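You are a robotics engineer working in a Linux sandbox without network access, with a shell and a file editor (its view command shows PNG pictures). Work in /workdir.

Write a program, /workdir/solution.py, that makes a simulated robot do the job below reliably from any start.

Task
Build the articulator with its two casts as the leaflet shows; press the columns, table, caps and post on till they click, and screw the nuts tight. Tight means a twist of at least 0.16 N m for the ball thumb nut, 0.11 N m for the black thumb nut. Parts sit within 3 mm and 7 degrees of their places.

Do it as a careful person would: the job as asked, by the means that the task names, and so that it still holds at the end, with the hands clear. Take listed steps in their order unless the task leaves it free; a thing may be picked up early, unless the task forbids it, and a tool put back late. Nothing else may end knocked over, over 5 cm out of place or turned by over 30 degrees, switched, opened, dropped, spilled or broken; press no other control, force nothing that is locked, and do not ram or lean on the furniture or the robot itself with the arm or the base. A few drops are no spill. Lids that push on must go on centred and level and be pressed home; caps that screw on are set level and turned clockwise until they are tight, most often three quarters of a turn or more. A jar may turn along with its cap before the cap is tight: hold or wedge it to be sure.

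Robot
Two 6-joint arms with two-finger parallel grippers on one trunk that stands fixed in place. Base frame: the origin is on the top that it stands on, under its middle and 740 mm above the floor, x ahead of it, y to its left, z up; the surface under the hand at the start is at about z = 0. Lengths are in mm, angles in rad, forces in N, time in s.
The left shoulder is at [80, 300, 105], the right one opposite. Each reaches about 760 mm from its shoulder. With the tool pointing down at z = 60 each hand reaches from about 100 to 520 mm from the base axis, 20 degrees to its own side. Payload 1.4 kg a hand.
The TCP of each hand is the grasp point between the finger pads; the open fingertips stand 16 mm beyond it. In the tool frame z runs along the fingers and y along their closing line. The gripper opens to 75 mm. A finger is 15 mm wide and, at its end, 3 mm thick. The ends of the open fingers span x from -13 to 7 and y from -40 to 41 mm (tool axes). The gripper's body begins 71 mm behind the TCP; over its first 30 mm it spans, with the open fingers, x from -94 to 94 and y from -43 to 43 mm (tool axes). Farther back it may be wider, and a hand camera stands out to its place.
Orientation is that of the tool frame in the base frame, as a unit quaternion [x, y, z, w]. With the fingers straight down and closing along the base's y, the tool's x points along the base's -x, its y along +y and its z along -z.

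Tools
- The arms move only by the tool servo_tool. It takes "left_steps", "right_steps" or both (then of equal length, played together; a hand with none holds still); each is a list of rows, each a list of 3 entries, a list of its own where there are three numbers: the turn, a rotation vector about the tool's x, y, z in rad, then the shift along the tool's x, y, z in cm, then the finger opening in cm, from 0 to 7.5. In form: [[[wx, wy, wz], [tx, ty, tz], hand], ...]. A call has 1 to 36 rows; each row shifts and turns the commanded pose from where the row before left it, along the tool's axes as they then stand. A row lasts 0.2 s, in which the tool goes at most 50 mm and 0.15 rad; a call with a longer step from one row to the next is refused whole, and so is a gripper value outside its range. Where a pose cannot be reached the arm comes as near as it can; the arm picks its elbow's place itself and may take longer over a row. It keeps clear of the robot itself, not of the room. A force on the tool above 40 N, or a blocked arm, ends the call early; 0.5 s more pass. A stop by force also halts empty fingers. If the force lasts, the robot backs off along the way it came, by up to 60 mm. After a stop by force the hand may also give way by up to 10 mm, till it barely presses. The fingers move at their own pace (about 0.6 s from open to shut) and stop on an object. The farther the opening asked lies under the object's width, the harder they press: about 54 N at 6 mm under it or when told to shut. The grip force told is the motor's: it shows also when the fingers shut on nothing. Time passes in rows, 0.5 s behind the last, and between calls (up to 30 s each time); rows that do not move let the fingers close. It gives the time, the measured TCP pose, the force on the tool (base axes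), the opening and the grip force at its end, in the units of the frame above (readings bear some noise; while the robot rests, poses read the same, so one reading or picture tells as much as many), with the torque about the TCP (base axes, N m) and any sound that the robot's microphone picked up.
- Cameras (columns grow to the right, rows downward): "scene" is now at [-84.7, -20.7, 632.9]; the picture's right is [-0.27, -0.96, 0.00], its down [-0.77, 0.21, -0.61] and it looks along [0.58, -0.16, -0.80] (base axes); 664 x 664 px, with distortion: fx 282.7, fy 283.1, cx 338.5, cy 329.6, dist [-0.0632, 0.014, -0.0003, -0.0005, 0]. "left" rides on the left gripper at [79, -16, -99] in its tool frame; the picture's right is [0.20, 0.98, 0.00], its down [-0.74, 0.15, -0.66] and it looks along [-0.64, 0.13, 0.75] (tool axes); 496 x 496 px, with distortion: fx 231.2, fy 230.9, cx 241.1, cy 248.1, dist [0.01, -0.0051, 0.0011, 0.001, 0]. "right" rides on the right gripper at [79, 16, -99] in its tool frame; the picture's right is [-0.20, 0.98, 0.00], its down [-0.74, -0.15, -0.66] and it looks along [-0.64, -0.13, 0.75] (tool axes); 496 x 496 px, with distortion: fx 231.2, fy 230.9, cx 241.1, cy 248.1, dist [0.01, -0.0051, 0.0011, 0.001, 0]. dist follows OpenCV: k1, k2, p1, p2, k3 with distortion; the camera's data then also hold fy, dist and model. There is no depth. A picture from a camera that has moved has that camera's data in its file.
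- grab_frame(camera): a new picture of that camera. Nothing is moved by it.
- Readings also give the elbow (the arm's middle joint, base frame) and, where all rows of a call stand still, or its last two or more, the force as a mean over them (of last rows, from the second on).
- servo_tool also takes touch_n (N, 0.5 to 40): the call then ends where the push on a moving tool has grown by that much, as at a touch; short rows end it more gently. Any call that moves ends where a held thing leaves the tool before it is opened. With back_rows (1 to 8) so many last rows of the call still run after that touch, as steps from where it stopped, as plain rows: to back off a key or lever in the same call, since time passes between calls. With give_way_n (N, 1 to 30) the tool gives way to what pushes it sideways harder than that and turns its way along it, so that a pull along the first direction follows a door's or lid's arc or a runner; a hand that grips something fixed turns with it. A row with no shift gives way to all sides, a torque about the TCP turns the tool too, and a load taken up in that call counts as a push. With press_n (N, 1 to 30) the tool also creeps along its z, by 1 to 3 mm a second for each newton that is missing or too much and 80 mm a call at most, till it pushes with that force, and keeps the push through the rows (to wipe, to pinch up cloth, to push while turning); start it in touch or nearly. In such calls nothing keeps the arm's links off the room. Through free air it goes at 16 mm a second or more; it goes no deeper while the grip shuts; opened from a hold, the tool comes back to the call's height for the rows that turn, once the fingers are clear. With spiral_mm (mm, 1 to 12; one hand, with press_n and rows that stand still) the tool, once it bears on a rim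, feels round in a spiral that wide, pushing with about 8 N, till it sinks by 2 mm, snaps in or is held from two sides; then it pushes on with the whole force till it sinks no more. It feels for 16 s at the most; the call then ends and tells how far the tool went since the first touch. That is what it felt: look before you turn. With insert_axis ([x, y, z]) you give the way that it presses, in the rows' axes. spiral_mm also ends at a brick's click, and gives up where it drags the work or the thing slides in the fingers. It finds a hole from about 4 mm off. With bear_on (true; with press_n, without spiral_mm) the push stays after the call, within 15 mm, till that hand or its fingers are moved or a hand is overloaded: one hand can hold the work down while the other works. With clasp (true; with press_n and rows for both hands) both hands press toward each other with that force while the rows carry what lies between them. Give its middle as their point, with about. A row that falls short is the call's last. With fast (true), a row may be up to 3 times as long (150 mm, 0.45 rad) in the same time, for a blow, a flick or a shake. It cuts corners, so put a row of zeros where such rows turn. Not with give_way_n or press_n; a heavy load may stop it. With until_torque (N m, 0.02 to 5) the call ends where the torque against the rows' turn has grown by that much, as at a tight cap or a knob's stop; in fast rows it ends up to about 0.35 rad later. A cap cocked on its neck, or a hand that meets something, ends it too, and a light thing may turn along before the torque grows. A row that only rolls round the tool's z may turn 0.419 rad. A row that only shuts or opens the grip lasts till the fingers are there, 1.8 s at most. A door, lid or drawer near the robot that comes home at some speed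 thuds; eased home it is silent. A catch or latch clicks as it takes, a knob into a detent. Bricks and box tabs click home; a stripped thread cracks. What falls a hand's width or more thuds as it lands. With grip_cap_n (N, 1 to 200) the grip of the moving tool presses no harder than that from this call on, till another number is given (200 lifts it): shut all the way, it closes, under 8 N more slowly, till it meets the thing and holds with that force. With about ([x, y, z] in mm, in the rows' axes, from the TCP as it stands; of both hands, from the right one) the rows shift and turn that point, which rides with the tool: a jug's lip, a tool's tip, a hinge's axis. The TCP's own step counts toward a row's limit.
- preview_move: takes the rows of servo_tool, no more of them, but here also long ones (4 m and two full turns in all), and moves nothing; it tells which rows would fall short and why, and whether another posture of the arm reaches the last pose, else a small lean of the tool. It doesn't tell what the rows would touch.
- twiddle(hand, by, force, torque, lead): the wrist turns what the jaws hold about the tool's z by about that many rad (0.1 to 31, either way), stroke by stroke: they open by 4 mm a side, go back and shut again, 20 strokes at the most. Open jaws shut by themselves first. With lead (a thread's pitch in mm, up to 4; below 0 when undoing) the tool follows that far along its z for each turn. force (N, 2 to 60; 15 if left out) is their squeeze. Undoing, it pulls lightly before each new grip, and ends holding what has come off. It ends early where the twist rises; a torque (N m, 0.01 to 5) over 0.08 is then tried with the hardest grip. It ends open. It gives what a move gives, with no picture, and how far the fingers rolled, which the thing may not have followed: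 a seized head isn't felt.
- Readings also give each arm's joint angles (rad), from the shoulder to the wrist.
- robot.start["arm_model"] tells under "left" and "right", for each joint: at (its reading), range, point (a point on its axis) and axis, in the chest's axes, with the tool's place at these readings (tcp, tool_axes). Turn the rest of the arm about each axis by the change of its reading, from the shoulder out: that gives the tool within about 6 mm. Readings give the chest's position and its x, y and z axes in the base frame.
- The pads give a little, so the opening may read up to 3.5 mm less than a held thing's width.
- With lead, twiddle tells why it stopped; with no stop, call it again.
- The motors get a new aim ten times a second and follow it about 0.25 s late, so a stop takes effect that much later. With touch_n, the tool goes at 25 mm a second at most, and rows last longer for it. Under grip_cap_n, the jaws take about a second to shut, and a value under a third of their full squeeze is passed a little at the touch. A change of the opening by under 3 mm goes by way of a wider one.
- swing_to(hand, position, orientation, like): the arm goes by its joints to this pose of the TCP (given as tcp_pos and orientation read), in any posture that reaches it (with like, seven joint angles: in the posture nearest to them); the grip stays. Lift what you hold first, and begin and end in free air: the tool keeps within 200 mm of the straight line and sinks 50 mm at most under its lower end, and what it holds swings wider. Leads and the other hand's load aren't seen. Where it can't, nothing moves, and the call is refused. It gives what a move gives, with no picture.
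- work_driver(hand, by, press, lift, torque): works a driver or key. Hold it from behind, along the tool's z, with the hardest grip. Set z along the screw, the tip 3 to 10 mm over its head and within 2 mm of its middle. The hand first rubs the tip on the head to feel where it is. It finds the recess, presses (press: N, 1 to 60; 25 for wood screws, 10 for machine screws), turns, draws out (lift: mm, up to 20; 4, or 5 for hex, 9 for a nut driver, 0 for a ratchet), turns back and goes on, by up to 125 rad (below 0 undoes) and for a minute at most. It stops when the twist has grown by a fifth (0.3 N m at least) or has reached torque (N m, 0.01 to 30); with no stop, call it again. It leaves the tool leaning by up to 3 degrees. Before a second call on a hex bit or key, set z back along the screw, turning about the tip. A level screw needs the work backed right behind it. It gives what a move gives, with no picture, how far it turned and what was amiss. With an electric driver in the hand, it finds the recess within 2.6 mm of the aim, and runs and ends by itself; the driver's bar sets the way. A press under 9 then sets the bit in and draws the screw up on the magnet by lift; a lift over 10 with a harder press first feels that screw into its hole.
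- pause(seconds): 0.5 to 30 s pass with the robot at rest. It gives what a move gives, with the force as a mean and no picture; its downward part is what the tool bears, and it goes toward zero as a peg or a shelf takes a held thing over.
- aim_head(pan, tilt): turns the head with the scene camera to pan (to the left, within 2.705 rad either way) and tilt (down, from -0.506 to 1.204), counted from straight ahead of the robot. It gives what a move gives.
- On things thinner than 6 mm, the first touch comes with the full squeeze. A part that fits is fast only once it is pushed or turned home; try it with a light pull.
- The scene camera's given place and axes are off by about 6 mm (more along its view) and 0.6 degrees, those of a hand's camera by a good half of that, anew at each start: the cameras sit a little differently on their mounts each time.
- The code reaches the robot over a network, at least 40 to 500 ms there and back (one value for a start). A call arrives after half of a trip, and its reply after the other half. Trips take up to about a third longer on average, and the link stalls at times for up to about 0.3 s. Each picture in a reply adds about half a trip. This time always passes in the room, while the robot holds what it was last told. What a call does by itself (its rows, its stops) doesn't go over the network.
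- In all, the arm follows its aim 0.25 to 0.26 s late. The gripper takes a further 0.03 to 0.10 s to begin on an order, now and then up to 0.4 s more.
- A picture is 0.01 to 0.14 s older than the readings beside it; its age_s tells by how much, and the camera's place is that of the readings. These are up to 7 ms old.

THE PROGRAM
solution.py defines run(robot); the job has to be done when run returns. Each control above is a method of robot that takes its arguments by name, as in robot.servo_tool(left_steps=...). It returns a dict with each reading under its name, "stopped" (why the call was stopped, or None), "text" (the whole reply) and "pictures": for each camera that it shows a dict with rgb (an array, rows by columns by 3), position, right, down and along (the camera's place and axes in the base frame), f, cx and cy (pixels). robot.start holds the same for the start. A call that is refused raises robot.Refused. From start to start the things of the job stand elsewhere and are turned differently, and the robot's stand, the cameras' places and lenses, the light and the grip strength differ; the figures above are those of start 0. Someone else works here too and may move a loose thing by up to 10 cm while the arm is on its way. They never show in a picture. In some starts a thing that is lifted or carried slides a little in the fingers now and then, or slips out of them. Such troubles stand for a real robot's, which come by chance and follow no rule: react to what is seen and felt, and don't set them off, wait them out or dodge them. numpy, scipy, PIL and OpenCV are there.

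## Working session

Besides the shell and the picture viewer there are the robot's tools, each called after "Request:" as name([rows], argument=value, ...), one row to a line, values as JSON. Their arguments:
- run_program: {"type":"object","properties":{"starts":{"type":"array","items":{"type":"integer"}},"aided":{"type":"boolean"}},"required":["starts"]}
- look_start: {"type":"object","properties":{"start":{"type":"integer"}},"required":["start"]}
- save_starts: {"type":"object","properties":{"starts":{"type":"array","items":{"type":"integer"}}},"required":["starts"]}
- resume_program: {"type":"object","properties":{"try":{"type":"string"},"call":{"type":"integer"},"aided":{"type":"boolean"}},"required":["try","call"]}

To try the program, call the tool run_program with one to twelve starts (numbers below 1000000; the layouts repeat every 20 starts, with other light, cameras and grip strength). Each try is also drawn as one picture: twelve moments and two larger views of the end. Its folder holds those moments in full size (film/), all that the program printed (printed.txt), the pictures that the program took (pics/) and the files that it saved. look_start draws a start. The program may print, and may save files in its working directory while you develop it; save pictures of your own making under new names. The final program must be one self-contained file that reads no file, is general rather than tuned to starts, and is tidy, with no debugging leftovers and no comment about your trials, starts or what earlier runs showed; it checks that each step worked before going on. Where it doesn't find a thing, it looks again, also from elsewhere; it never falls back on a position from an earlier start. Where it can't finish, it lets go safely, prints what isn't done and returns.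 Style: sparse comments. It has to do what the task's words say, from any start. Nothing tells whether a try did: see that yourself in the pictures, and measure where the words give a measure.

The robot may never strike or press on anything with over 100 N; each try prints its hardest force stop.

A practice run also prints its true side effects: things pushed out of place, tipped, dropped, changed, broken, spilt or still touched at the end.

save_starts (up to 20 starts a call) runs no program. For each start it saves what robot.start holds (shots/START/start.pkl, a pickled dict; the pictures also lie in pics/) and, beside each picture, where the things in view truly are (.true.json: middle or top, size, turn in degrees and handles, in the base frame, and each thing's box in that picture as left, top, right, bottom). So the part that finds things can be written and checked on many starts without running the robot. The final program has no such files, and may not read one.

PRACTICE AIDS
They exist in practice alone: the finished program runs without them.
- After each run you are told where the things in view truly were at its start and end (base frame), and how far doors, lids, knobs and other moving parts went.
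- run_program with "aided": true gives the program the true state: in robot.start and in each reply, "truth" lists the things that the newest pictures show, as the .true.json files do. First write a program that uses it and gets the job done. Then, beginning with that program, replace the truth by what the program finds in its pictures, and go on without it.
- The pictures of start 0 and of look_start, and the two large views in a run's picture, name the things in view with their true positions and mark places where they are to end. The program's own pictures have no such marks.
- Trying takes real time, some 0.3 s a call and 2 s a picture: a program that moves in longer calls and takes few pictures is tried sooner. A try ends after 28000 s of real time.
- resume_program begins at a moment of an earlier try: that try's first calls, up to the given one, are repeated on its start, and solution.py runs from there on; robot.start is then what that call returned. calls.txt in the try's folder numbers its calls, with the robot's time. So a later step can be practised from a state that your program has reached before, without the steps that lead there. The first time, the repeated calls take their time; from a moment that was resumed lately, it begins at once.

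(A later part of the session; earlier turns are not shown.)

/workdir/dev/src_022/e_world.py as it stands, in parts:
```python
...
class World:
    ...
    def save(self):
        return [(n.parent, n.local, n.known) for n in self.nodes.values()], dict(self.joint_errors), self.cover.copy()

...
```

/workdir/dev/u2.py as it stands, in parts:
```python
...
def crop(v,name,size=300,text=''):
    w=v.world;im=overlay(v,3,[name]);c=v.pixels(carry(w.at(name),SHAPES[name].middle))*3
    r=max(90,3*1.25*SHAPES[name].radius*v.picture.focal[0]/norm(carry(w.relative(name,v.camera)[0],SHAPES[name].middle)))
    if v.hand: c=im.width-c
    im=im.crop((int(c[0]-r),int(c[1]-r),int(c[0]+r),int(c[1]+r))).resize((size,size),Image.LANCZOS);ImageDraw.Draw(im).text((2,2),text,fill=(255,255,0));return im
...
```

```bash
cd /workdir && python3 - <<'E'
from PIL import Image
fs=[f'/workdir/runs/024_start90/ov/{n:04d}.jpg' for n in (468,470,475,477,479,482)]
W=Image.new('RGB',(1650,1100))
for i,f in enumerate(fs):
    im=Image.open(f).crop((330,420,680,770)).resize((550,550),Image.LANCZOS);W.paste(im,(i%3*550,i//3*550))
W.save('/workdir/pics/a.png')
E
```

```text
(no output)
```

View /workdir/pics/a.png

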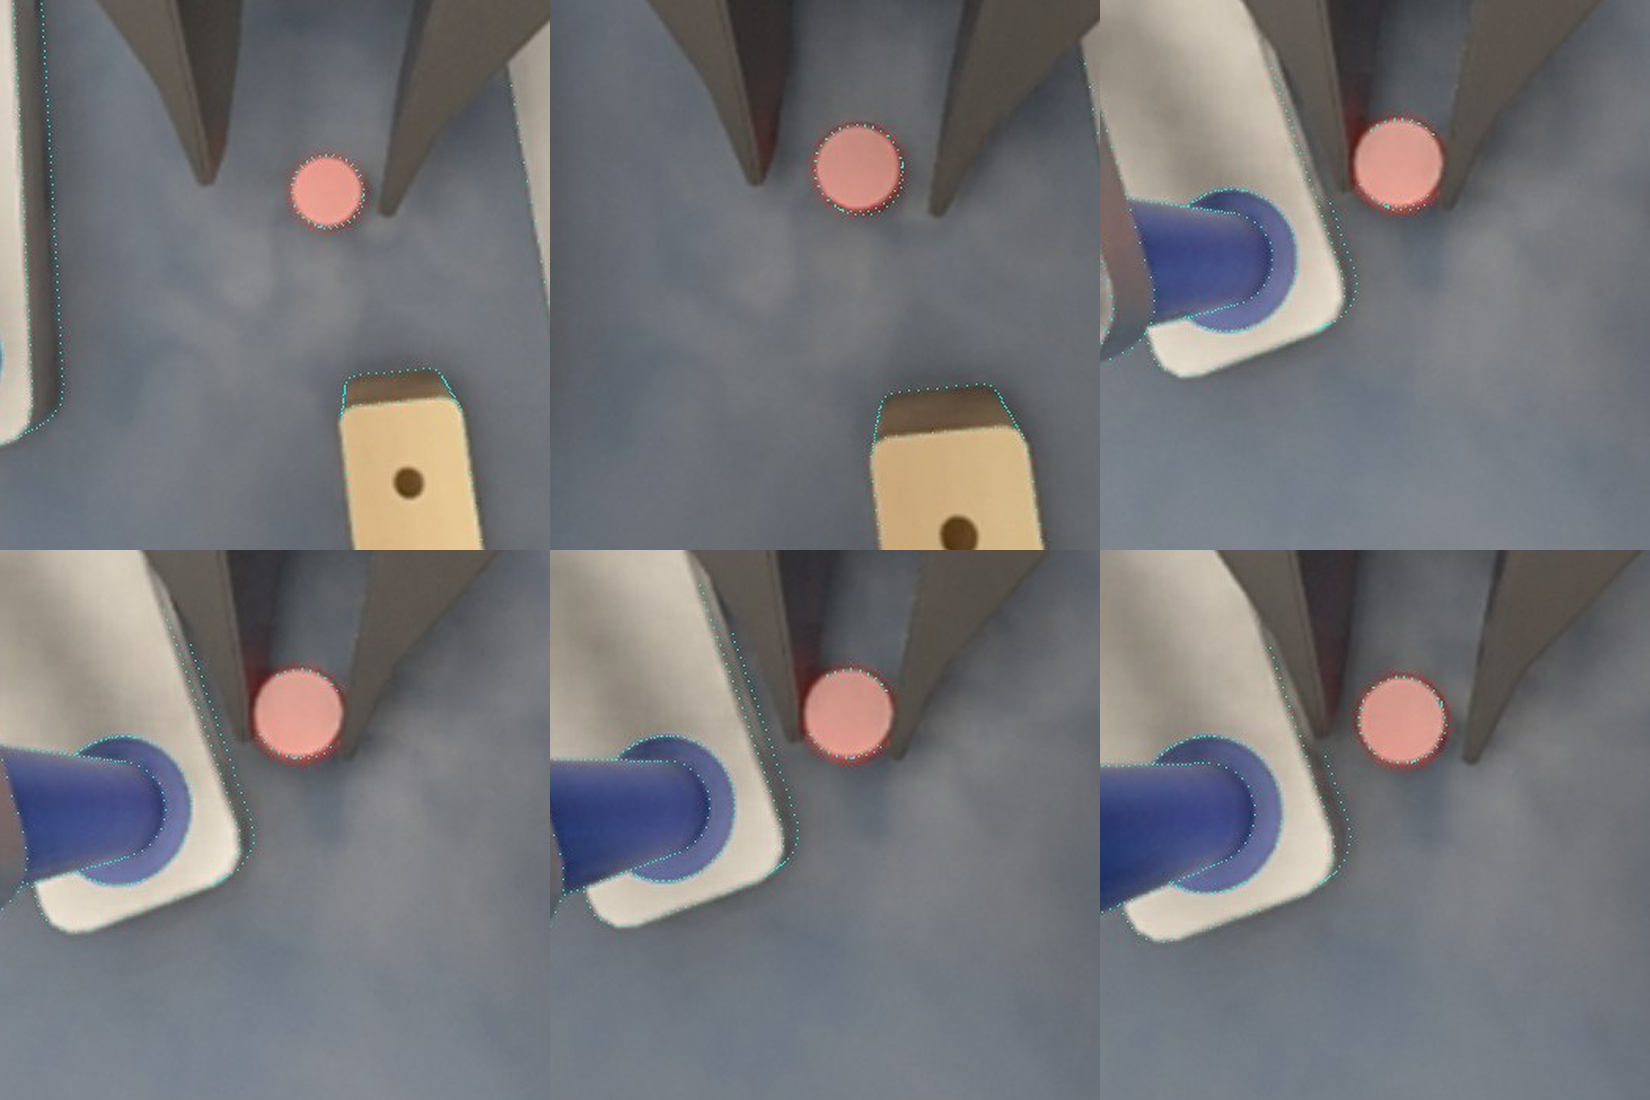

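```bash
cd /workdir; ls; ls dev; wc -l src/*; cat dev/m8.py; cat dev/build.py; diff -r dev/src_022 src
```

```text
dev
pics
runs
shots
solution.py
src
start0
C.pkl
C2.pkl
V.pkl
X.npy
ba.py
ba2.py
base0.py
build.py
c12.pkl
cam.py
col.pkl
dims.json
ed.py
final_022.py
fing.py
fing2.py
fr.py
fr2.py
hues.py
k0.py
k1.py
k2.py
k3.py
lg.sh
lib.py
lp.sh
m1.py
m2.py
m3.py
m4.py
m5.py
m6.py
m7.py
m8.py
models.py
ortho.py
ov.py
pins.py
rc.py
rc2.py
rect.py
rp.py
sheet.py
sim.py
src_016
src_017
src_018
src_019
src_020
src_021
src_022
t1.py
t10.py
t11.py
t12.py
t13.py
t2.py
t3.py
t4.py
t5.py
t6.py
t7.py
t8.py
t9.py
tape.py
u1.py
u2.py
u3.py
u4.py
wrap.py
x0.npy
zo.py
zoom.py
   317 src/a_geom.py
    58 src/b_arm.py
   112 src/c_cam.py
   183 src/d_parts.py
   216 src/e_world.py
   219 src/f_view.py
   189 src/g_hunt.py
   213 src/h_arms.py
   128 src/i_plan.py
   198 src/j_eyes.py
   483 src/k_job.py
  2316 total
TRIES = 6
def run(robot):
    robot = Spy(robot)
    try:
        job = revive(robot, '/workdir/runs/023_start90/snap/0465.pkl'); w, A, E = job.world, job.arms, job.eyes
        name = 'red cap'
        spot = pose(carry(w.at('base'), (40.5, -50, 1)))
        ends = lambda G: priced([T @ G for T in alike(spot, 0)])
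        plan = plan_move(w, name, 15, ends, 15)
        job.take(name, plan, 15); job.set_down(plan.hand, ends)
        builtins.print('laid at', w.relative(name, 'base')[0][:3, 3])
        A.park(plan.hand); w.put(name, 'board', w.relative(name, 'board')[0], spread(1, 0, 0, 0)); w.sink(name, 0); w.forget(name)
        job.eyes.discover = lambda: None
        job.work()
        for hand in HANDS: job.wind_up(hand)
        builtins.print('due', job.due())
    except Exception as e:
        log(traceback.format_exc()); builtins.print(repr(e))
import sys,glob
s=''.join(open(f).read() for f in sorted(glob.glob('/workdir/src/[a-z]_*.py')))
if len(sys.argv)>1: s+=open('/workdir/dev/wrap.py').read()+'\n'+open(sys.argv[1]).read()
open('/workdir/solution.py','w').write(s);compile(s,'solution.py','exec');print(len(s.split('\n')),'lines')
diff -r dev/src_022/c_cam.py src/c_cam.py
10a11,12
> # The brightness beyond which a glossy colour may be paled by glare.
> GLARE = {'red': 90, 'green': 95, 'pink': 100, 'teal': 115}
59a62,65
>             if colour in GLARE:
>                 palest = np.clip(1 - (light - GLARE[colour]) / 50, .5, 1)
>                 saturation = np.clip((a * a0 + b * b0) / (a0 ** 2 + b0 ** 2), palest, 1)
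>                 a, b = a / saturation, b / saturation
diff -r dev/src_022/d_parts.py src/d_parts.py
136c136
<     'red cap': round_part(knob_shape(8.87, 11.9, 'red'), 'incisal pin', (0, 0, 122), 8, 'click', 3.5, 11, 17.8),
---
>     'red cap': round_part(knob_shape(8.8, 11.9, 'red', .22), 'incisal pin', (0, 0, 122), 8, 'click', 3.5, 11, 17.8),
diff -r dev/src_022/i_plan.py src/i_plan.py
6c6
< Plan = namedtuple('Plan', 'cost hand grip grasp pose ends')
---
> Plan = namedtuple('Plan', 'cost hand grip opening grasp pose ends')
9a10,11
> # How much wider than a part the fingers open: as a rule, and where there is no room for that.
> WIDE, NARROW = 14, 6
62c64
< def plan_move(world, name, rise, ends, end_rise, places=None):
---
> def plan_move(world, name, rise, ends, end_rise, places=None, play=WIDE):
67c69,70
<     spaces = {(hand, grip): [Space(world, hand, min(grip.width + 14, 75), without=[name] * bool(places), alone=True),
---
>     openings = {grip: min(grip.width + play, 75) for grip in part.grips}
>     spaces = {(hand, grip): [Space(world, hand, openings[grip], without=[name] * bool(places), alone=True),
80c83
<                     best = Plan(limit, hand, grip, G, pick.pose, ends)
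---
>                     best = Plan(limit, hand, grip, openings[grip], G, pick.pose, ends)
diff -r dev/src_022/j_eyes.py src/j_eyes.py
14c14,15
<         self.robot, self.world, self.arms, self.fast, self.chance = robot, world, arms, set(), np.random.default_rng(0)
---
>         self.robot, self.world, self.arms, self.chance = robot, world, arms, np.random.default_rng(0)
>         self.fast, self.missed = set(), {}
87c88,89
<         """Looks at one thing, and marks it missing unless it is seen."""
---
>         """Looks at one thing, and marks it missing unless it is seen.
>         A faint match will do where the thing has been missed once and then found again."""
90c92,97
<             if not matched(view.matches.get(name)):
---
>             match, again = view.matches.get(name), norm(self.hint(name) - self.missed.get(name, np.inf)) < 5
>             if matched(match):
>                 if name in self.arms.fallen:
>                     view.face(name)
>             elif not (again and match and match.edge > .45):
>                 self.missed[name] = self.hint(name)
92,93d98
<             elif name in self.arms.fallen:
<                 view.face(name)
diff -r dev/src_022/k_job.py src/k_job.py
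60c60
<         world, arms, eyes, hand, opening = self.world, self.arms, self.eyes, plan.hand, min(plan.grip.width + 14, 75)
---
>         world, arms, eyes, hand, opening = self.world, self.arms, self.eyes, plan.hand, plan.opening
327c327
<         return Plan(0, best[0], grip, G, best[1][0], None), best[1]
---
>         return Plan(0, best[0], grip, grip.width + WIDE, G, best[1][0], None), best[1]
407c407,409
<         return plan or plan_move(world, name, rise, lambda G: restings(world, name, G, spots), 15)
---
>         for play in (WIDE, NARROW):
>             plan = plan or plan_move(world, name, rise, lambda G: restings(world, name, G, spots), 15, play=play)
>         return plan
```

```bash
cd /workdir; cat src/k_job.py
```

```text
# ---------------------------------------------------------------- the job

TRIES, PRESSES = 14, 3
DROPS = (0, 22)
# The tip of a held pin looks this much farther from the camera than it is.
TIP_ERROR = 1.6
FEELERS = ((0, 0), (0, 0), (1.7, 0), (-1.7, 0), (0, 1.7), (0, -1.7))
# How far aside and how tilted a part may look, by its kind of joint, and still be on its pegs.
LEEWAY = {'rest': (2.5, .1), 'pin': (5, .1), 'click': (6, .2), 'screw': (6, .2)}


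class Job:
    def __init__(self, robot):
        self.world, self.chance = World(robot.start, SHAPES), np.random.default_rng(0)
        self.arms = Arms(robot, self.world)
        self.eyes = Eyes(robot, self.world, self.arms)
        self.balks, self.presses = 0, Counter()

    def seat_of(self, name):
        return self.world.at(PARTS[name].on) @ pose(PARTS[name].seat)

    def miss(self, name, target=None):
        """How far a part is from its seat, or from another target."""
        T = self.world.at(name)
        return between(nearest(self.seat_of(name) if target is None else target, PARTS[name].turns, T), T)

    def engaged(self, name):
        """How far a part reaches over its pegs or into its hole."""
        off = self.miss(name)
        return max(PARTS[name].depth - off[2], 0) * (norm(off[:2]) < 15 and off[2] > -5)

    def on_peg(self, name):
        part = PARTS[name]
        if not (self.world.known(name) and self.world.known(part.on)) or name in self.arms.load.values():
            return False
        off, (shift, tilt) = self.miss(name), LEEWAY[part.joint]
        aside = off[:2] + cross(off[3:], part.depth * UP * (name in PINS))[:2]
        return norm(aside) < shift and off[2] < part.depth and norm(off[3:]) < tilt

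    def in_place(self, name):
        if name in self.eyes.fast:
            return self.world.known(name)
        return PARTS[name].joint in ('rest', 'pin') and self.on_peg(name) and self.miss(name)[2] < 2.5

    def due(self):
        return [name for name in PARTS if not self.in_place(name)]

    def fasten(self, name):
        self.world.attach(name, PARTS[name].on)
        self.eyes.fast.add(name)

    def top(self, name, T):
        """How far a part stands up above the fingertips of a hand at T."""
        return carry(self.world.at(name), SHAPES[name].corners)[:, 2].max() - carry(T, PAD)[2] + 3

    def reach(self, name, plan):
        """Brings the open fingers round a part by sight. They keep the lean that was planned."""
        world, arms, eyes, hand, opening = self.world, self.arms, self.eyes, plan.hand, plan.opening

        def goal(height=0.):
            T = nearest(world.at(name), TURNS[name], plan.pose @ inv(plan.grasp)) @ plan.grasp
            change = between(plan.pose, T)
            if not world.known(name) or norm(change[:3]) > 12 or norm(change[3:5]) > .15:
                raise Trouble(f'the {name} is not where it was')
            R = rot(UP * change[5]) @ plan.pose[:3, :3]
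            return pose(carry(T, PAD) - R @ PAD + height * unit(UP - R[2, 1] * R[:, 1]), R)

        world.tried[hand].append(plan.pose)
        arms.park(HANDS[hand == 'left'])
        top = self.top(name, plan.pose)
        arms.travel(hand, above(world, hand, goal(max(top + 12, 40)), 0), opening)
        world.loosen(name, spread(1, 0, 0, .03) * (world.nodes[name].parent == 'board'))
        eyes.confirm(hand, name)
        if self.in_place(name):
            raise Trouble(f'the {name} is in its place after all')
        q = above(world, hand, goal(), 0, world.q[hand], .08, .005)
        if q is None or Space(world, hand, opening, without=[name], alone=True).clearance(q) < -1.5:
            raise Trouble(f'no room for the {hand} hand at the {name}')
        arms.line(hand, goal(min(top + 3, 15)), goal(5))
        eyes.look(hand)
        arms.line(hand, goal(), step=3)
        if norm(carry(world.at(hand), PAD) - carry(goal(), PAD)) > 5:
            arms.lift(hand, top + 8)
            raise Trouble(f'the fingers do not get round the {name}')

    def check_grip(self, name, plan):
        if not -4.5 < self.world.gap[plan.hand] - plan.grip.width < 2:
            self.world.forget(name)
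            raise Trouble(f'missed the {name}')

    def take(self, name, plan, rise):
        world, arms, hand = self.world, self.arms, plan.hand
        self.reach(name, plan)
        arms.play(hand, [0], False, grip_cap_n=200)
        self.check_grip(name, plan)
        twin = self.eyes.twin(name)
        if twin and (world.gap[hand] > TWIN_GAP) != (name == 'incisal table') and abs(plan.grasp[2, 1]) < .1:
            world.swap(name, twin)
            raise Trouble(f'this is the {twin}')
        if world.nodes[name].parent != 'board':
            world.loosen(world.root(name), spread(1, 0, 0, .015))
        # The fingers have centred the part and squared it to their pads.
        meant, middle, doubt = inv(plan.grasp), carry(plan.grasp, PAD), world.doubt(name, hand)
        seen = nearest(world.relative(name, hand)[0], TURNS[name], meant)
        R = rot((0, between(meant, seen)[4], 0)) @ meant[:3, :3]
        world.put(name, hand, pose(carry(seen, middle) * (1, 0, 1) - R @ middle, R), np.zeros(6))
        world.loosen(name, np.hypot((.8, .3, .6, .008, .012, .008), doubt * (1, 0, 1, 0, 1, 0)), middle)
        arms.load[hand], self.balks = name, 0
        if rise:
            self.presses[name] = 0
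            arms.lift(hand, rise)

    def carrying(self, hand, target, like):
        """The hand's pose near like that brings its load to target."""
        name = self.arms.load[hand]
        local = self.world.relative(name, hand)[0]
        T = nearest(target, TURNS[name], like @ local) @ inv(local)
        if norm(T[:3, 3] - like[:3, 3]) > 15 or angle(T[:3, 2], like[:3, 2]) > .3:
            raise Trouble(f'the {name} or its place has moved')
        return T

    def watch(self, hand):
        """Looks at the load and at what it goes onto."""
        name, due = self.arms.load[hand], self.due()
        match = self.eyes.look(hand).matches.get(name)
        for other in self.due():
            if other not in due or not self.world.known('base'):
                raise Trouble(f'the {other} has lost its place')
        if telling(match) and match.edge < .5 and self.balks < 2:
            self.balks += 1
            raise Trouble(f'the {name} has turned in the fingers')

    def align(self, hand, target, like, height):
        """Brings the load down to a height over its target by sight."""
        for _ in range(3):
            goal = self.carrying(hand, target(), like)
            self.arms.line(hand, raised(goal, height + 6), raised(goal, height), step=6)
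            self.watch(hand)
            off = self.miss(self.arms.load[hand], raised(target(), height))
            if norm(off[:2]) < 3.5 and off[2] > -4 and norm(off[3:]) < .04:
                return

    def bring(self, hand, like, height):
        """Carries the load over to a pose. A pin is first shown beside the base, where its shaft stands out."""
        world, name = self.world, self.arms.load[hand]
        world.tried[hand].append(like)
        self.arms.park(HANDS[hand == 'left'])
        out = unit((like[:3, 3] - carry(world.at('base'), SHAPES['base'].middle)) * (1, 1, 0))
        for aside in (45, 0) if name in PINS else (0,):
            self.arms.travel(hand, above(world, hand, pose(like[:3, 3] + aside * out, like[:3, :3]), height + 12))
            if aside or self.balks:
                world.loosen(name, (.5, .1, .5, .005, .03, .005), carry(inv(world.nodes[name].local), PAD))
            self.watch(hand)

    def release(self, hand, drop=0.):
        world, arms, name = self.world, self.arms, self.arms.load[hand]
        arms.load[hand] = None
        arms.lift(hand, self.top(name, world.at(hand)) + 8, raised(world.at(hand), -.5), world.gap[hand] + 9)
        world.sink(name, drop)
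        world.loosen(name, spread(0, drop / 4, drop / 600, 0))
        self.eyes.confirm(hand, name)

    def spots(self, name, count=5):
        spots = free_spots(self.world, name)
        return [spots[i] for i in self.chance.choice(8 * count, count, replace=False)]

    def set_down(self, hand, ends=None):
        world, name = self.world, self.arms.load[hand]
        local = world.relative(name, hand)[0]
        space = Space(world, hand, min(world.gap[hand] + 9, 75), without=[name], alone=True)
        place = (ends and stance(space, ends(inv(local)), 15)
                 or stance(space, restings(world, name, inv(local), self.spots(name, 9)), 15))
        if not place:
            raise Trouble(f'no place to set the {name} down')
        target = raised(place.pose @ local, -1)
        self.bring(hand, place.pose, 7)
        self.align(hand, lambda: target, place.pose, 7)
        self.arms.line(hand, raised(self.carrying(hand, target, place.pose), -3), step=2, free=False, touch_n=10)
        world.attach(name, 'board')
        world.loosen(name, spread(.7, 1.5, .02, .02))
        self.release(hand)
        if angle(SHAPES[name].settle(target[2, :3]), target[2, :3]) > .1:
            world.forget(name)

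    def settle(self, name, sigma, height=0., about=(0, 0, 0)):
        """Takes in that a part is at, or straight over, its seat."""
        part = PARTS[name]
        seat = nearest(raised(pose(part.seat), height), part.turns, self.world.relative(name, part.on)[0])
        self.world.expect(name, part.on, seat, sigma, about)

    def push(self, hand, goal, end, step):
        """Goes down till the load bears on something, and tells how far it then is from its seat.
        What may have caught on its peg is not given up, for lifting it would tear off what is under it."""
        name = self.arms.load[hand]
        part = PARTS[name]
        first = min(self.miss(name)[2] - 3, part.depth + 2)
        self.arms.line(hand, raised(goal, first), raised(goal, end), step=step, free=False, touch_n=14)
        if not (part.joint == 'click' and self.arms.clicked()):
            self.world.loosen('base', spread(.5, 0, 0, .006))
            (self.eyes.look if part.joint in ('click', 'screw') else self.watch)(hand)
        return self.miss(name)

    def press(self, hand, goal):
        """Presses the load home, harder if it was pressed before."""
        self.arms.line(hand, raised(goal, -12 - 3 * self.presses[self.arms.load[hand]]), step=2, free=False)
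        return True

    def press_again(self, name):
        """Takes a part on its peg anew, for it may have been held askew."""
        plan = self.choose(name, 15)
        if not plan:
            return self.make_room(name)
        self.arms.heard.clear()
        self.take(name, plan, 0)
        self.press(plan.hand, self.carrying(plan.hand, self.seat_of(name), plan.pose))
        return self.finish(plan.hand)

    def lower(self, hand, like, target):
        """Lowers a part onto its pegs and presses it on if it is to click. On a peg's tip it is rubbed round once."""
        arms, name, rubbed = self.arms, self.arms.load[hand], False
        part = PARTS[name]
        rest, click = THREAD * (part.joint == 'screw'), part.joint == 'click'
        for count in range(4):
            off = self.push(hand, self.carrying(hand, target(), like), rest - 4, 2.5)
            if click and arms.clicked():
                return True
            goal = self.carrying(hand, target(), like)
            highest = rest + .7 if rest else 3.5 if count or click else 1.8
            if norm(off[:2]) < LEEWAY[part.joint][0] and off[2] < highest:
                return not click or self.press(hand, goal)
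            if max(part.depth - 4, 4) < off[2] < part.depth + 2:
                if rubbed:
                    return False
                spiral = [flat(yaw=heading(-off) + k * np.pi / 4)[:3, 0] * (1.8 + k / 6) + (off[2] - 3) * UP
                          for k in range(13)]
                arms.line(hand, *[pose(shift) @ goal for shift in spiral], step=2, free=False)
                rubbed = True
        return False

    def thread(self, hand, like, target, drop):
        """Lowers a pin through the frame by stages. Once it is in, the hole tells where it is."""
        name = self.arms.load[hand]
        depth = PARTS[name].depth
        *aside, height = self.push(hand, self.carrying(hand, target(), like), depth - 7.5, 2.5)[:3]
        for count in range(4 * (height < depth - 3.3 and norm(aside) < 5)):
            self.world.loosen(name, spread(.5, 0, .005, 0))
            self.settle(name, spread(.6, 99, 1, 1), height, (depth - 5 - height) * UP)
            height = self.push(hand, self.carrying(hand, self.seat_of(name), like), max(height - 50, drop - 4), 4.5)[2]
            if height < drop + 2 + 2 * count:
                return True
        return False

    def fit(self, hand, like, drop):
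        """Seats the load. Each new try makes up for the last miss, and feels a little to another side."""
        arms, name, trim = self.arms, self.arms.load[hand], np.zeros(6)
        part = PARTS[name]

        def target():
            seat = self.seat_of(name)
            sight = unit(seat[:3, 3] + part.depth * UP - self.world.at(hand + ' camera')[:3, 3]) * (1, 1, 0)
            return pose(TIP_ERROR * (name in PINS) * sight) @ nudge(seat, trim)

        self.bring(hand, like, part.depth + 7)
        for feeler in np.array(FEELERS) * (1 + self.balks / 2):
            trim[:2] += carry(flat(yaw=yaw_of(like)), (*feeler, 0))[:2]
            arms.heard.clear()
            self.align(hand, target, like, part.depth + 7)
            if self.thread(hand, like, target, drop) if name in PINS else self.lower(hand, like, target):
                return self.finish(hand)
            trim[:2] = np.clip(-.7 * self.miss(name, target())[:2], -1.5, 1.5)
        self.balks += 1
        arms.lift(hand, part.depth + 8)
        if name in PLAIN and name in arms.fallen and self.balks > 1:
            self.world.flip(name)
        raise Trouble(f'the {name} does not go on')

    def finish(self, hand):
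        """Lets a seated part go, and checks how it sits."""
        world, name = self.world, self.arms.load[hand]
        part = PARTS[name]
        if part.joint == 'click':
            world.loosen(name, spread(1, 1, .01, .01))
            world.loosen('base', spread(.5, 0, 0, .006))
            self.settle(name, spread(.7, 1, .02, 1))
        world.attach(name, part.on)
        world.loosen(name, spread(.7, 1.5, .02, .02))
        self.release(hand, self.miss(name)[2] * (name in PINS))
        if part.joint == 'click':
            self.presses[name] += PRESSES if self.arms.clicked() else 1
        self.accept(name)
        if not self.on_peg(name):
            raise Trouble(f'the {name} does not sit right')
        if part.joint == 'click' and not self.arms.clicked():
            raise Trouble(f'no click was heard from the {name}')

    def accept(self, name):
        """Books a part that has clicked on or lies in its place, and what it now covers.
        A click between two calls goes unheard, so a part that stays down after some hard presses counts too."""
        world, part = self.world, PARTS[name]
        if self.presses[name] >= PRESSES and self.on_peg(name) and self.miss(name)[2] < 4:
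            self.fasten(name)
            self.settle(name, spread(.1, .2, .003, 1))
        elif name in PINS and self.in_place(name):
            world.put(name, part.on, pose(part.seat), np.zeros(6))
            world.loosen(name, spread(.2, .3, .01, 0), (part.depth - 5) * UP)
        elif self.in_place(name):
            self.settle(name, spread(.8, .6, .008, 1))
        if name in COVERS and self.on_peg(name):
            self.fasten(COVERS[name])

    def twisting(self, name):
        """The plan for the hand that can turn farthest about a nut, and its poses along a stroke."""
        world, grip, best = self.world, PARTS[name].grips[0], (None, [])
        G = grasp(grip, np.pi / 2, 0) @ pose((2.5, 0, 0))
        for hand in HANDS:
            space, run = Space(world, hand, grip.width + 12, without=[name], alone=True), []
            poses = [T @ G for T in alike(self.seat_of(name), 0)[::-1]]
            postures = [above(world, hand, T, THREAD, lean=.06, room=.01) for T in poses]
            free = [q is not None and abs(q[5]) < 1.9 and space.clearance(q) > 1 for q in postures]
            for T, ok in list(zip(poses, free)) * 2:
                run = run + [T] if ok else []
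                best = (hand, run) if len(run) > len(best[1]) else best
        if len(best[1]) < 4:
            raise Trouble(f'no room to turn the {name}')
        return Plan(0, best[0], grip, grip.width + WIDE, G, best[1][0], None), best[1]

    def stroke(self, name, plan, run, **options):
        """Grips a nut and turns it, bearing on it a little so that nothing under it is pulled off; then goes back."""
        world, arms, hand = self.world, self.arms, plan.hand
        poses = [nearest(world.at(name), 0, T @ inv(plan.grasp)) @ plan.grasp for T in run]
        low = min(world.at(hand)[2, 3] - poses[0][2, 3], 0) - (3.5 if options.get('fast') else 1.5)
        reply = arms.line(hand, poses[0], 0, *[raised(T, low) for T in poses], free=False, **options)
        self.check_grip(name, plan)
        done = int(np.argmin([norm(between(T, world.at(hand))[3:]) for T in poses]))
        arms.line(hand, raised(world.at(hand), -1), plan.grip.width + 10, *poses[done::-1], step=36, fast=True)
        world.sink(name, min(done / 24, max(self.miss(name)[2], 0)))
        world.loosen(name, spread(.05, .4, .002, 0))
        world.loosen('base', spread(1, 0, 0, .02))
        self.eyes.look(hand, [name])
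        return reply[hand + '_moment'][2], 'torque grew' in reply['stopped']

    def screw(self, name):
        """Runs a nut down in long, light strokes. Once it is snug, short and firm ones go on till two have met
        enough twist. The fingers would slip before the thread could strip."""
        plan, run = self.twisting(name)
        enough, snug, proofs, idle, heights = TIGHT[name] + .06, 0, 0, [.09], []
        squeeze, extra = 4200 * enough / plan.grip.width, 0
        self.reach(name, plan)
        while proofs < 2 and self.on_peg(name) and (len(heights) < 12 or heights[-1] < heights[-12] - .4):
            heights.append(self.miss(name)[2])
            if snug:
                firm = {'grip_cap_n': squeeze + extra, 'until_torque': enough}
                twist, stopped = self.stroke(name, plan, run[:4], step=12, **firm)
            else:
                brake = {'until_torque': .1} if heights[-1] < 1.5 else {}
                twist, stopped = self.stroke(name, plan, run, step=36, grip_cap_n=22, fast=True, **brake)
            if heights[-1] > 3:
                idle.append(twist)
            elif snug and (stopped or twist > np.median(idle) + enough - .03):
                snug, proofs = 2, proofs + 1
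            elif stopped or twist > np.median(idle) + .06:
                snug, extra = 2, min(extra + 4 * bool(snug), 12)
            else:
                snug, proofs = max(snug - 1, 0), 0
        if proofs == 2:
            self.fasten(name)
        self.arms.lift(plan.hand, self.top(name, self.world.at(plan.hand)) + 8)

    def make_room(self, name):
        """For a part that cannot be taken: looks at it again, and moves a loose neighbour away."""
        world = self.world
        self.eyes.inspect(name)
        cloud = carry(world.at(name), SHAPES[name].cloud)
        gaps = {other: SHAPES[other].distance(carry(inv(world.at(other)), cloud), 60) for other in self.due()
                if other != name and world.known(other) and world.nodes[other].parent == 'board'}
        for other in sorted(gaps, key=gaps.get)[:3]:
            spots = self.spots(other)
            plan = gaps[other] < 45 and plan_move(world, other, 15, lambda G: restings(world, other, G, spots), 15)
            if plan:
                self.take(other, plan, 15)
                return self.set_down(plan.hand, plan.ends)
        raise Trouble(f'no way to take the {name}')

    def seatings(self, name, G, lift=0.):
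        """The hand's poses at a part's seat. A pin may be let go higher, to drop the rest of its way."""
        seats = np.array(alike(self.seat_of(name), PARTS[name].turns))
        return [option for drop in DROPS[:None if name in PINS else 1]
                for option in priced([raised(T, lift + drop) @ G for T in seats], drop / 16)]

    def choose(self, name, rise):
        """Plans to seat a part or to set it more upright; else to lay it where that can be done, or anywhere."""
        world, spots = self.world, self.spots(name)

        def headway(places=None):
            most = tilt_of(places[0] if places else world.at(name)) - .3
            return (plan_move(world, name, rise, lambda G: self.seatings(name, G), PARTS[name].depth + 8, places)
                    or plan_move(world, name, rise, lambda G: restings(world, name, G, spots, most), 15, places))

        plan = headway()
        if not plan:
            places = layings(world, name, self.spots(name, 10))
            later = headway(places)
            if later:
                plan = plan_move(world, name, rise, nearings(places, later.pose @ inv(later.grasp), TURNS[name]), 15)
        for play in (WIDE, NARROW):
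            plan = plan or plan_move(world, name, rise, lambda G: restings(world, name, G, spots), 15, play=play)
        return plan

    def add(self, name):
        """Takes the next action toward seating a part."""
        world, arms, part, ends = self.world, self.arms, PARTS[name], None
        for hand, load in arms.load.items():
            if load and (load != name or self.balks > 1):
                return self.set_down(hand)
        self.accept(name)
        if self.in_place(name):
            return None
        if part.joint == 'screw' and self.on_peg(name):
            return self.screw(name)
        if part.joint == 'click' and self.on_peg(name) and self.presses[name] < PRESSES:
            return self.press_again(name)
        if name not in arms.load.values():
            rise = 42 if world.nodes[name].parent == 'rack' else 15 + self.engaged(name)
            plan = self.choose(name, rise)
            if not plan:
                return self.make_room(name)
            self.take(name, plan, rise)
            ends = plan.ends
        hand = world.nodes[name].parent
        space = Space(world, hand, min(world.gap[hand] + 9, 75), without=[name], alone=True)
        place = stance(space, self.seatings(name, inv(world.nodes[name].local), 2.5), part.depth + 3)
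        if not place:
            return self.set_down(hand, ends)
        drop = (place.pose @ world.nodes[name].local - self.seat_of(name))[2, 3] - 2.5
        return self.fit(hand, raised(place.pose, -drop), drop)

    def free_hands(self):
        """Draws a load off its pegs; opens and lifts a hand that has shut without a load."""
        for hand, load in self.arms.load.items():
            if load and self.engaged(load):
                self.arms.lift(hand, self.engaged(load) + 15)
            elif not load and self.arms.opening[hand] == 0:
                self.arms.lift(hand, 30, max(self.world.gap[hand] + 12, 30))

    def work(self):
        tries = Counter()
        self.eyes.discover()
        while self.due():
            name = self.due()[0]
            if not tries[name]:
                self.world.tried = {hand: [] for hand in HANDS}
            tries[name] += 1
            if tries[name] > TRIES:
                raise Defeat(f'giving up on the {name}')
            try:
                self.free_hands()
                self.eyes.search()
                if self.due()[:1] == [name]:
                    self.add(name)
            except Trouble as trouble:
                print(trouble)

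    def wind_up(self, hand):
        """Sets down what a hand still holds, and draws it back."""
        arms = self.arms
        for step in (self.free_hands, lambda: arms.load[hand] and self.set_down(hand), lambda: arms.park(hand)):
            try:
                step()
            except (Trouble, arms.robot.Refused) as trouble:
                print(trouble)


def run(robot):
    job = Job(robot)
    try:
        job.work()
    except (Trouble, Defeat, robot.Refused) as trouble:
        print(trouble)
    for hand in HANDS:
        job.wind_up(hand)
    print('Not done: ' + ', '.join(job.due()) if job.due() else 'The articulator is built.')
```

```bash
cd /workdir; cat src/j_eyes.py src/i_plan.py
```

```text
# ---------------------------------------------------------------- looking

TWINS, TWIN_GAP = ['incisal table', 'black nut'], 29.7
STATIONS = [(-75, -250), (-75, -70), (-75, 90), (-75, 260), (35, -140), (35, -300), (35, 20), (35, 200)]
OUTSKIRTS = [(-160, -220), (-160, 200), (-20, -400), (-20, 380), (90, -220), (90, 100)]


class Eyes:
    """Keeps the world up to date from pictures."""

    def __init__(self, robot, world, arms):
        self.robot, self.world, self.arms, self.chance = robot, world, arms, np.random.default_rng(0)
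        self.fast, self.missed = set(), {}

    def missing(self):
        return [name for name in SHAPES if not self.world.nodes[name].known]

    def unseen(self):
        """How high the missing things may stand."""
        world = self.world
        return max([carry(world.relative(kin, name)[0], SHAPES[kin].corners)[:, 2].max()
                    for name in self.missing() for kin in world.family(name)], default=0)

    def look(self, camera, unsure=()):
        """Takes a picture and fits it. Unsure things are fitted after the rest; what is not there is marked missing."""
        world, held = self.world, self.arms.load.get(camera)
        view = View(world, camera, self.arms.listen(self.robot.grab_frame(camera=camera))['pictures'][camera])
        if view.hand and world.gap[camera] > 45 and not held and world.doubt(view.camera, camera)[:3].max() > .25:
            view.best_fit([camera])
        apart = [kin for name in [*unsure, *filter(None, self.arms.load.values())] for kin in world.family(name)]
        view.matches = view.best_fit([name for name in world.things() if name not in apart])
        view.balance()
        if view.hand and self.astray(view):
            world.loosen('base', spread(8, 0, 0, .08))
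            view.matches.update(view.best_fit([name for name in world.things() if name not in apart]))
            if self.astray(view):
                self.lose(view, 'base')
        if held:
            self.track(view, held)
        if view.quality(view.matches) > .6:
            poor = [name for name, match in view.matches.items() if telling(match) and not matched(match)]
            for name in [*unsure, *poor]:
                if world.known(name) and name not in ('board', held, *self.fast):
                    self.check(view, name, name in poor)
        return view

    def astray(self, view):
        """Whether the base, judged together with what is fast on it, is not where it should be."""
        matches = [m for name, m in view.matches.items() if (name == 'base' or name in self.fast) and m.share > .15]
        return sum(match.length for match in matches) > 300 and weighted(matches) < .58

    def track(self, view, name):
        """Fits the load unless it is mostly hidden. It has slid in the fingers only if that matches clearly better."""
        world, before, best = self.world, self.world.save(), None
        pivot, up = carry(inv(world.nodes[name].local), PAD), world.at(view.hand)[2]
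        axes = rot((0, np.arctan2(up[0], up[2]), 0))
        for slide in (.15, 1.5, 5):
            world.restore(before)
            world.loosen(name, slide * np.array([.5, .05, 1, .002, .03, .002]), pivot, axes)
            match = view.best_fit([name]).get(name)
            if not match or match.share < .28:
                break
            if best is None or match.edge > view.matches[name].edge + .03 + 6 / match.length + .05 * (name in PINS):
                best, view.matches[name] = world.save(), match
            if match.edge > .93:
                break
        world.restore(best or before)

    def check(self, view, name, moved):
        """Fits a thing by itself. One that may have been moved has to match clearly better there."""
        world, before, least = self.world, self.world.save(), view.matches[name].edge + .12 if moved else 0
        if moved:
            world.loosen(name, spread(2.5, 1.5 * (world.nodes[name].parent != 'board'), .04 * (name in PINS), .05))
        view.matches.update(view.best_fit(world.family(name)))
        match = view.matches.get(name)
        if not matched(match) or match.edge < least:
            world.restore(before)
            if telling(match) and match.edge < .45 and view.hand:
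                self.lose(view, name)

    def lose(self, view, name):
        self.world.forget(name)
        self.find(view, self.missing())

    def confirm(self, hand, name):
        """Looks at one thing, and marks it missing unless it is seen.
        A faint match will do where the thing has been missed once and then found again."""
        view = self.look(hand, [name])
        if self.world.known(name) and name not in self.fast:
            match, again = view.matches.get(name), norm(self.hint(name) - self.missed.get(name, np.inf)) < 5
            if matched(match):
                if name in self.arms.fallen:
                    view.face(name)
            elif not (again and match and match.edge > .45):
                self.missed[name] = self.hint(name)
                self.lose(view, name)

    def twin(self, name):
        """The loose thing that this one could be mistaken for."""
        loose = [other for other in TWINS if other != name and self.world.nodes[other].parent in ('board', None)]
        return loose[0] if name in TWINS and loose else None

    def find(self, view, names, lenient=False):
        """Things of a clear colour go first, so that they are not taken for the grey ones."""
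        world = self.world
        ranks = {n: (n != 'base', n in PINS, SHAPES[n].colour in GREYS, -SHAPES[n].radius * (n not in PINS))
                 for n in names}
        for name in sorted(names, key=ranks.get):
            name = name if name in self.missing() else self.twin(name)
            if name not in self.missing():
                continue
            before, twin = world.save(), self.twin(name)
            anyhow = name in PARTS and (lenient or world.nodes[name].parent is not None)
            found = Hunt(view, name, self.chance).findings(anyhow, lenient)
            if twin:
                world.swap(name, twin)
                world.loosen(name, spread(1, 0, 0, 0))
                swapped = Hunt(view, twin, self.chance).findings(anyhow, lenient)
                found += [f._replace(merit=f.merit * (.8 if world.known(name) else 1)) for f in swapped]
            best = max(found, key=lambda finding: finding.merit, default=None)
            world.restore(best.world if best else before)
            if best:
                view.matches[best.name] = best.match

    def survey(self, x, y):
        """Looks over the board from high above a place on it, or above a place nearer to the arm's middle reach."""
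        world, arms = self.world, self.arms
        spot = carry(nearest(world.at('board'), 2, np.eye(4)), (x, y, 0))
        unseen, hand = self.unseen(), HANDS[int(spot[1] < 0)]
        out = (spot - world.chains[hand].point[0]) * (1, 1, 0)
        space = Space(world, hand, 75, arms.load[hand], alone=True)
        arms.park(HANDS[hand == 'left'], unseen)
        for shift, height in product((0, 30, 60, 100), max(unseen + 36, 130) + np.arange(0, 161, 40)):
            T = pose(spot + shift * unit(out) * np.sign(300 - norm(out)), pointing(.6 * heading(out), 0))
            goal = above(world, hand, T, height)
            if goal is not None and space.clearance(goal) > 18:
                arms.travel(hand, goal, 75, unseen)
                break
        return self.look(hand)

    def overview(self):
        for hand in HANDS:
            self.arms.park(hand, self.unseen())
        return self.look('scene')

    def discover(self):
        """Finds the board and the coloured things from the head, and the rest from the hands."""
        for hand in HANDS:
            View(self.world, hand, self.robot.start['pictures'][hand]).best_fit([hand])
            self.arms.play(hand, [self.world.q[hand] - np.eye(6)[1] * lift for lift in (.03, .08, .16, .25)])
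        for pan, tilt in ((None, None), (0, 1.05), (-.3, 1.15)):
            if pan is not None:
                self.world.sense(self.robot.aim_head(pan=pan, tilt=tilt))
                self.world.nodes['scene'].known = False
            view = self.overview()
            if view.find_board() and view.find_board() and matched(view.best_fit(['board']).get('board')):
                self.find(view, [n for n in self.missing()
                                 if n == 'base' or n not in PINS and SHAPES[n].colour not in GREYS])
                self.world.loosen_alone('board', spread(3, 1, 0, .01))
                for name in self.world.family('board')[1:]:
                    self.world.loosen(name, spread(1.5, 0, 0, .03))
                return
            self.world.nodes['board'].known = False
        raise Defeat('the board was not found')

    def hint(self, name):
        """Where on the board a thing was last."""
        world = self.world
        return carry(inv(nearest(world.at('board'), 2, np.eye(4))) @ world.at(name), SHAPES[name].middle)[:2]

    def inspect(self, name):
        """Looks afresh for a thing where it is believed to be."""
        self.world.forget(name)
        self.search()

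    def search(self):
        """Looks for what is missing: where it was last, where the head sees it, and all over the board."""
        world = self.world
        for lenient in (False, True):
            seen_before = [name for name in self.missing() if world.nodes[name].parent]
            stations = STATIONS + lenient * OUTSKIRTS
            for name in seen_before[:1]:
                self.find(self.survey(*self.hint(name) + self.chance.normal(0, 12, 2)), self.missing(), lenient)
                if name in self.missing():
                    self.find(self.overview(), [name])
                    if name in self.missing():
                        stations = sorted(stations, key=lambda spot: norm(spot - self.hint(name)))
                    else:
                        world.forget(name)
                        stations = [self.hint(name)] + stations
            for station in stations:
                if not self.missing():
                    return
                self.find(self.survey(*station), self.missing(), lenient)
        if self.missing():
            raise Defeat('not found: ' + ', '.join(self.missing()))


# ---------------------------------------------------------------- choosing grips

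Stance = namedtuple('Stance', 'cost pose')
Plan = namedtuple('Plan', 'cost hand grip opening grasp pose ends')
PAD = np.array([.5, 0, 13.5])
SLANT = 1.08
DEAR = 20.
# How much wider than a part the fingers open: as a rule, and where there is no room for that.
WIDE, NARROW = 14, 6


def grasp(grip, way, pitch):
    """The hand's pose in a part's frame."""
    R, beyond = pointing(way - np.pi / 2, pitch), 2.8 * abs(np.cos(pitch)) + 5.7 * abs(np.sin(pitch))
    heights = min(grip.low + beyond, grip.high - 1), (grip.low + grip.high) / 2, max(grip.high - beyond - 2, grip.low)
    return pose((grip.x, grip.y, heights[np.searchsorted((1, 2), abs(pitch))]) - R @ PAD, R)


def slant(T):
    return np.pi - tilt_of(T)


def alike(T, turns):
    """The poses in which a part looks as it does at T."""
    return [T @ flat(yaw=2 * np.pi * k / (turns or 24)) for k in range(turns or 24)]


def nearest(T, turns, like):
    """Of the poses in which a part looks as it does at T, the one nearest to like."""
    yaw = yaw_of(inv(T) @ like)
    return T @ flat(yaw=np.round(yaw * turns / (2 * np.pi)) * 2 * np.pi / turns if turns else yaw)


def priced(poses, extra=0.):
    """The poses in which a hand could work at the board, each with a cost for its lean."""
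    poses = np.array(poses)
    lean, roll = np.arccos(np.clip(-poses[:, 2, 2], -1, 1)), abs(poses[:, 2, 1])
    cost = extra + .45 * lean + 2 * roll ** 2
    return [Stance(cost[i], poses[i]) for i in np.flatnonzero((lean < SLANT) & (roll < .5))]


def stance(space, options, rise, limit=DEAR):
    """The cheapest option that is free and in reach, also when raised by rise. One that was used costs more."""
    world, hand, found, best = space.world, space.hand, [], None
    for cost, T in options:
        q = world.joints(hand, T) if cost < limit else None
        high = world.joints(hand, raised(T, rise), q) if world.room(hand, q) > .06 else None
        if world.room(hand, high) > .03:
            room = min(world.room(hand, q), world.room(hand, high))
            cost += sum(.3 * np.exp(-norm(between(T, S) / (40, 40, 40, .5, .5, .5)) ** 2) for S in world.tried[hand])
            cost = cost + 2 * max(.2 - room, 0) + .08 * q[5] ** 2 + .15 * (q[4] - np.pi / 2) ** 2 + max(1.1 - q[2], 0)
            found.append((cost, T, q))
    for cost, T, q in sorted(found, key=lambda f: f[0]):
        if cost < limit and space.clearance(q) > .8:
            clear = min(space.clearance(world.joints(hand, raised(T, h), q)) for h in (7, (7 + rise) / 2, rise))
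            cost += .06 * max(8 - clear, 0) + .3 * max(3 - clear, 0)
            if clear > 1.2 and cost < limit:
                best, limit = Stance(cost, T), cost
    return best


def plan_move(world, name, rise, ends, end_rise, places=None, play=WIDE):
    """The best hand and grip for taking a part to one of the hand's poses that ends(grasp) lists, or None.
    With places, the part is thought to lie at the best of these."""
    part, best, limit = PARTS[name], None, DEAR
    sources = places or alike(world.at(name) @ flat(yaw=heading(world.at(name)[2]) * (part.turns == 0)), part.turns)
    openings = {grip: min(grip.width + play, 75) for grip in part.grips}
    spaces = {(hand, grip): [Space(world, hand, openings[grip], without=[name] * bool(places), alone=True),
                             Space(world, hand, min(grip.width + 8, 75), without=[name], alone=True)]
              for hand, grip in product(HANDS, part.grips)}
    for pitch, grip in product(np.radians(sorted(range(176, -177, -8), key=abs)), part.grips):
        for way in [np.pi / 2] if grip.way is None else [grip.way, grip.way + np.pi]:
            G = grasp(grip, way, pitch)
            picks = priced(np.array(sources) @ G, .15 * part.grips.index(grip))
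            options = ends(G) if picks else []
            for hand in HANDS if options else ():
                pick = stance(spaces[hand, grip][0], picks, rise, limit - min(end.cost for end in options))
                end = pick and stance(spaces[hand, grip][1], options, end_rise, limit - pick.cost)
                if end:
                    limit = pick.cost + end.cost
                    best = Plan(limit, hand, grip, openings[grip], G, pick.pose, ends)
    return best


def free_spots(world, name):
    """Empty places on the board, the nearest to the base first."""
    board, others = world.at('board'), [n for n in world.things() if n not in ('board', name)]
    cloud = np.concatenate([carry(world.at(n), world.shape(n).cloud[::3]) for n in others])
    spots = [pose(carry(board, (x, y, 0))) for x, y in product(range(-100, 101, 25), range(-300, 301, 25))]
    room = [np.linalg.norm(cloud[:, :2] - T[:2, 3], axis=1).min() - world.shape(name).radius for T in spots]
    cost = [norm(T[:3, 3] - world.at('base')[:3, 3]) + 8 * max(35 - r, 0) for T, r in zip(spots, room)]
    return [spots[i] for i in np.argsort(cost)]


def spread_over(spots, T):
    return np.array([spot @ swing @ T for spot, swing in product(spots, alike(np.eye(4), 16))])


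def restings(world, name, G, spots, most=np.pi):
    """The hand's poses that set a part down as upright as the grasp allows, turned to be easy to take again."""
    shape, found = SHAPES[name], []
    for lean in {min(slant(G), lean) for lean in (SLANT - .01, .9, .75, .5, .2)}:
        T = shape.lying(toward(G[:3, 2], -UP, slant(G) - lean))
        rest = shape.settle(T[2, :3])
        if angle(rest, UP) <= most:
            ends = spread_over(spots, raised(T, 1))
            if rest[2] > .9:
                facing = (1 - ends[:, :3, 0] @ world.at('base')[:3, 0]) * bool(TURNS[name])
            else:
                facing = (1 + ends[:, 0, 2]) * (rest[2] > -.9)
            found += priced(ends @ G, 3 * angle(rest, UP) + 2 * angle(rest, T[2, :3]) + .5 * facing)
    return found


def layings(world, name, spots):
    """Poses at the spots in which a part rests the same way up as now."""
    up = SHAPES[name].settle(world.at(name)[2, :3])
    T = max(rests(name), key=lambda T: T[2, :3] @ up if TURNS[name] else -abs(T[2, 2] - up[2]))
    return [end for S in alike(T, TURNS[name] or 1 + (abs(up[2]) < .9)) for end in spread_over(spots, S)]


def nearings(places, wish, turns):
    """Lists for a grasp the hand's poses that lay a part at the places, the nearer to the wished one the cheaper."""
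    steps = np.array([between(nearest(wish, turns, T), T) for T in places])
    cost = np.linalg.norm(steps[:, :3], axis=1) / 60 + 2 * np.linalg.norm(steps[:, 3:], axis=1)
    return lambda G: priced([raised(T, 1) @ G for T in places], cost)
```

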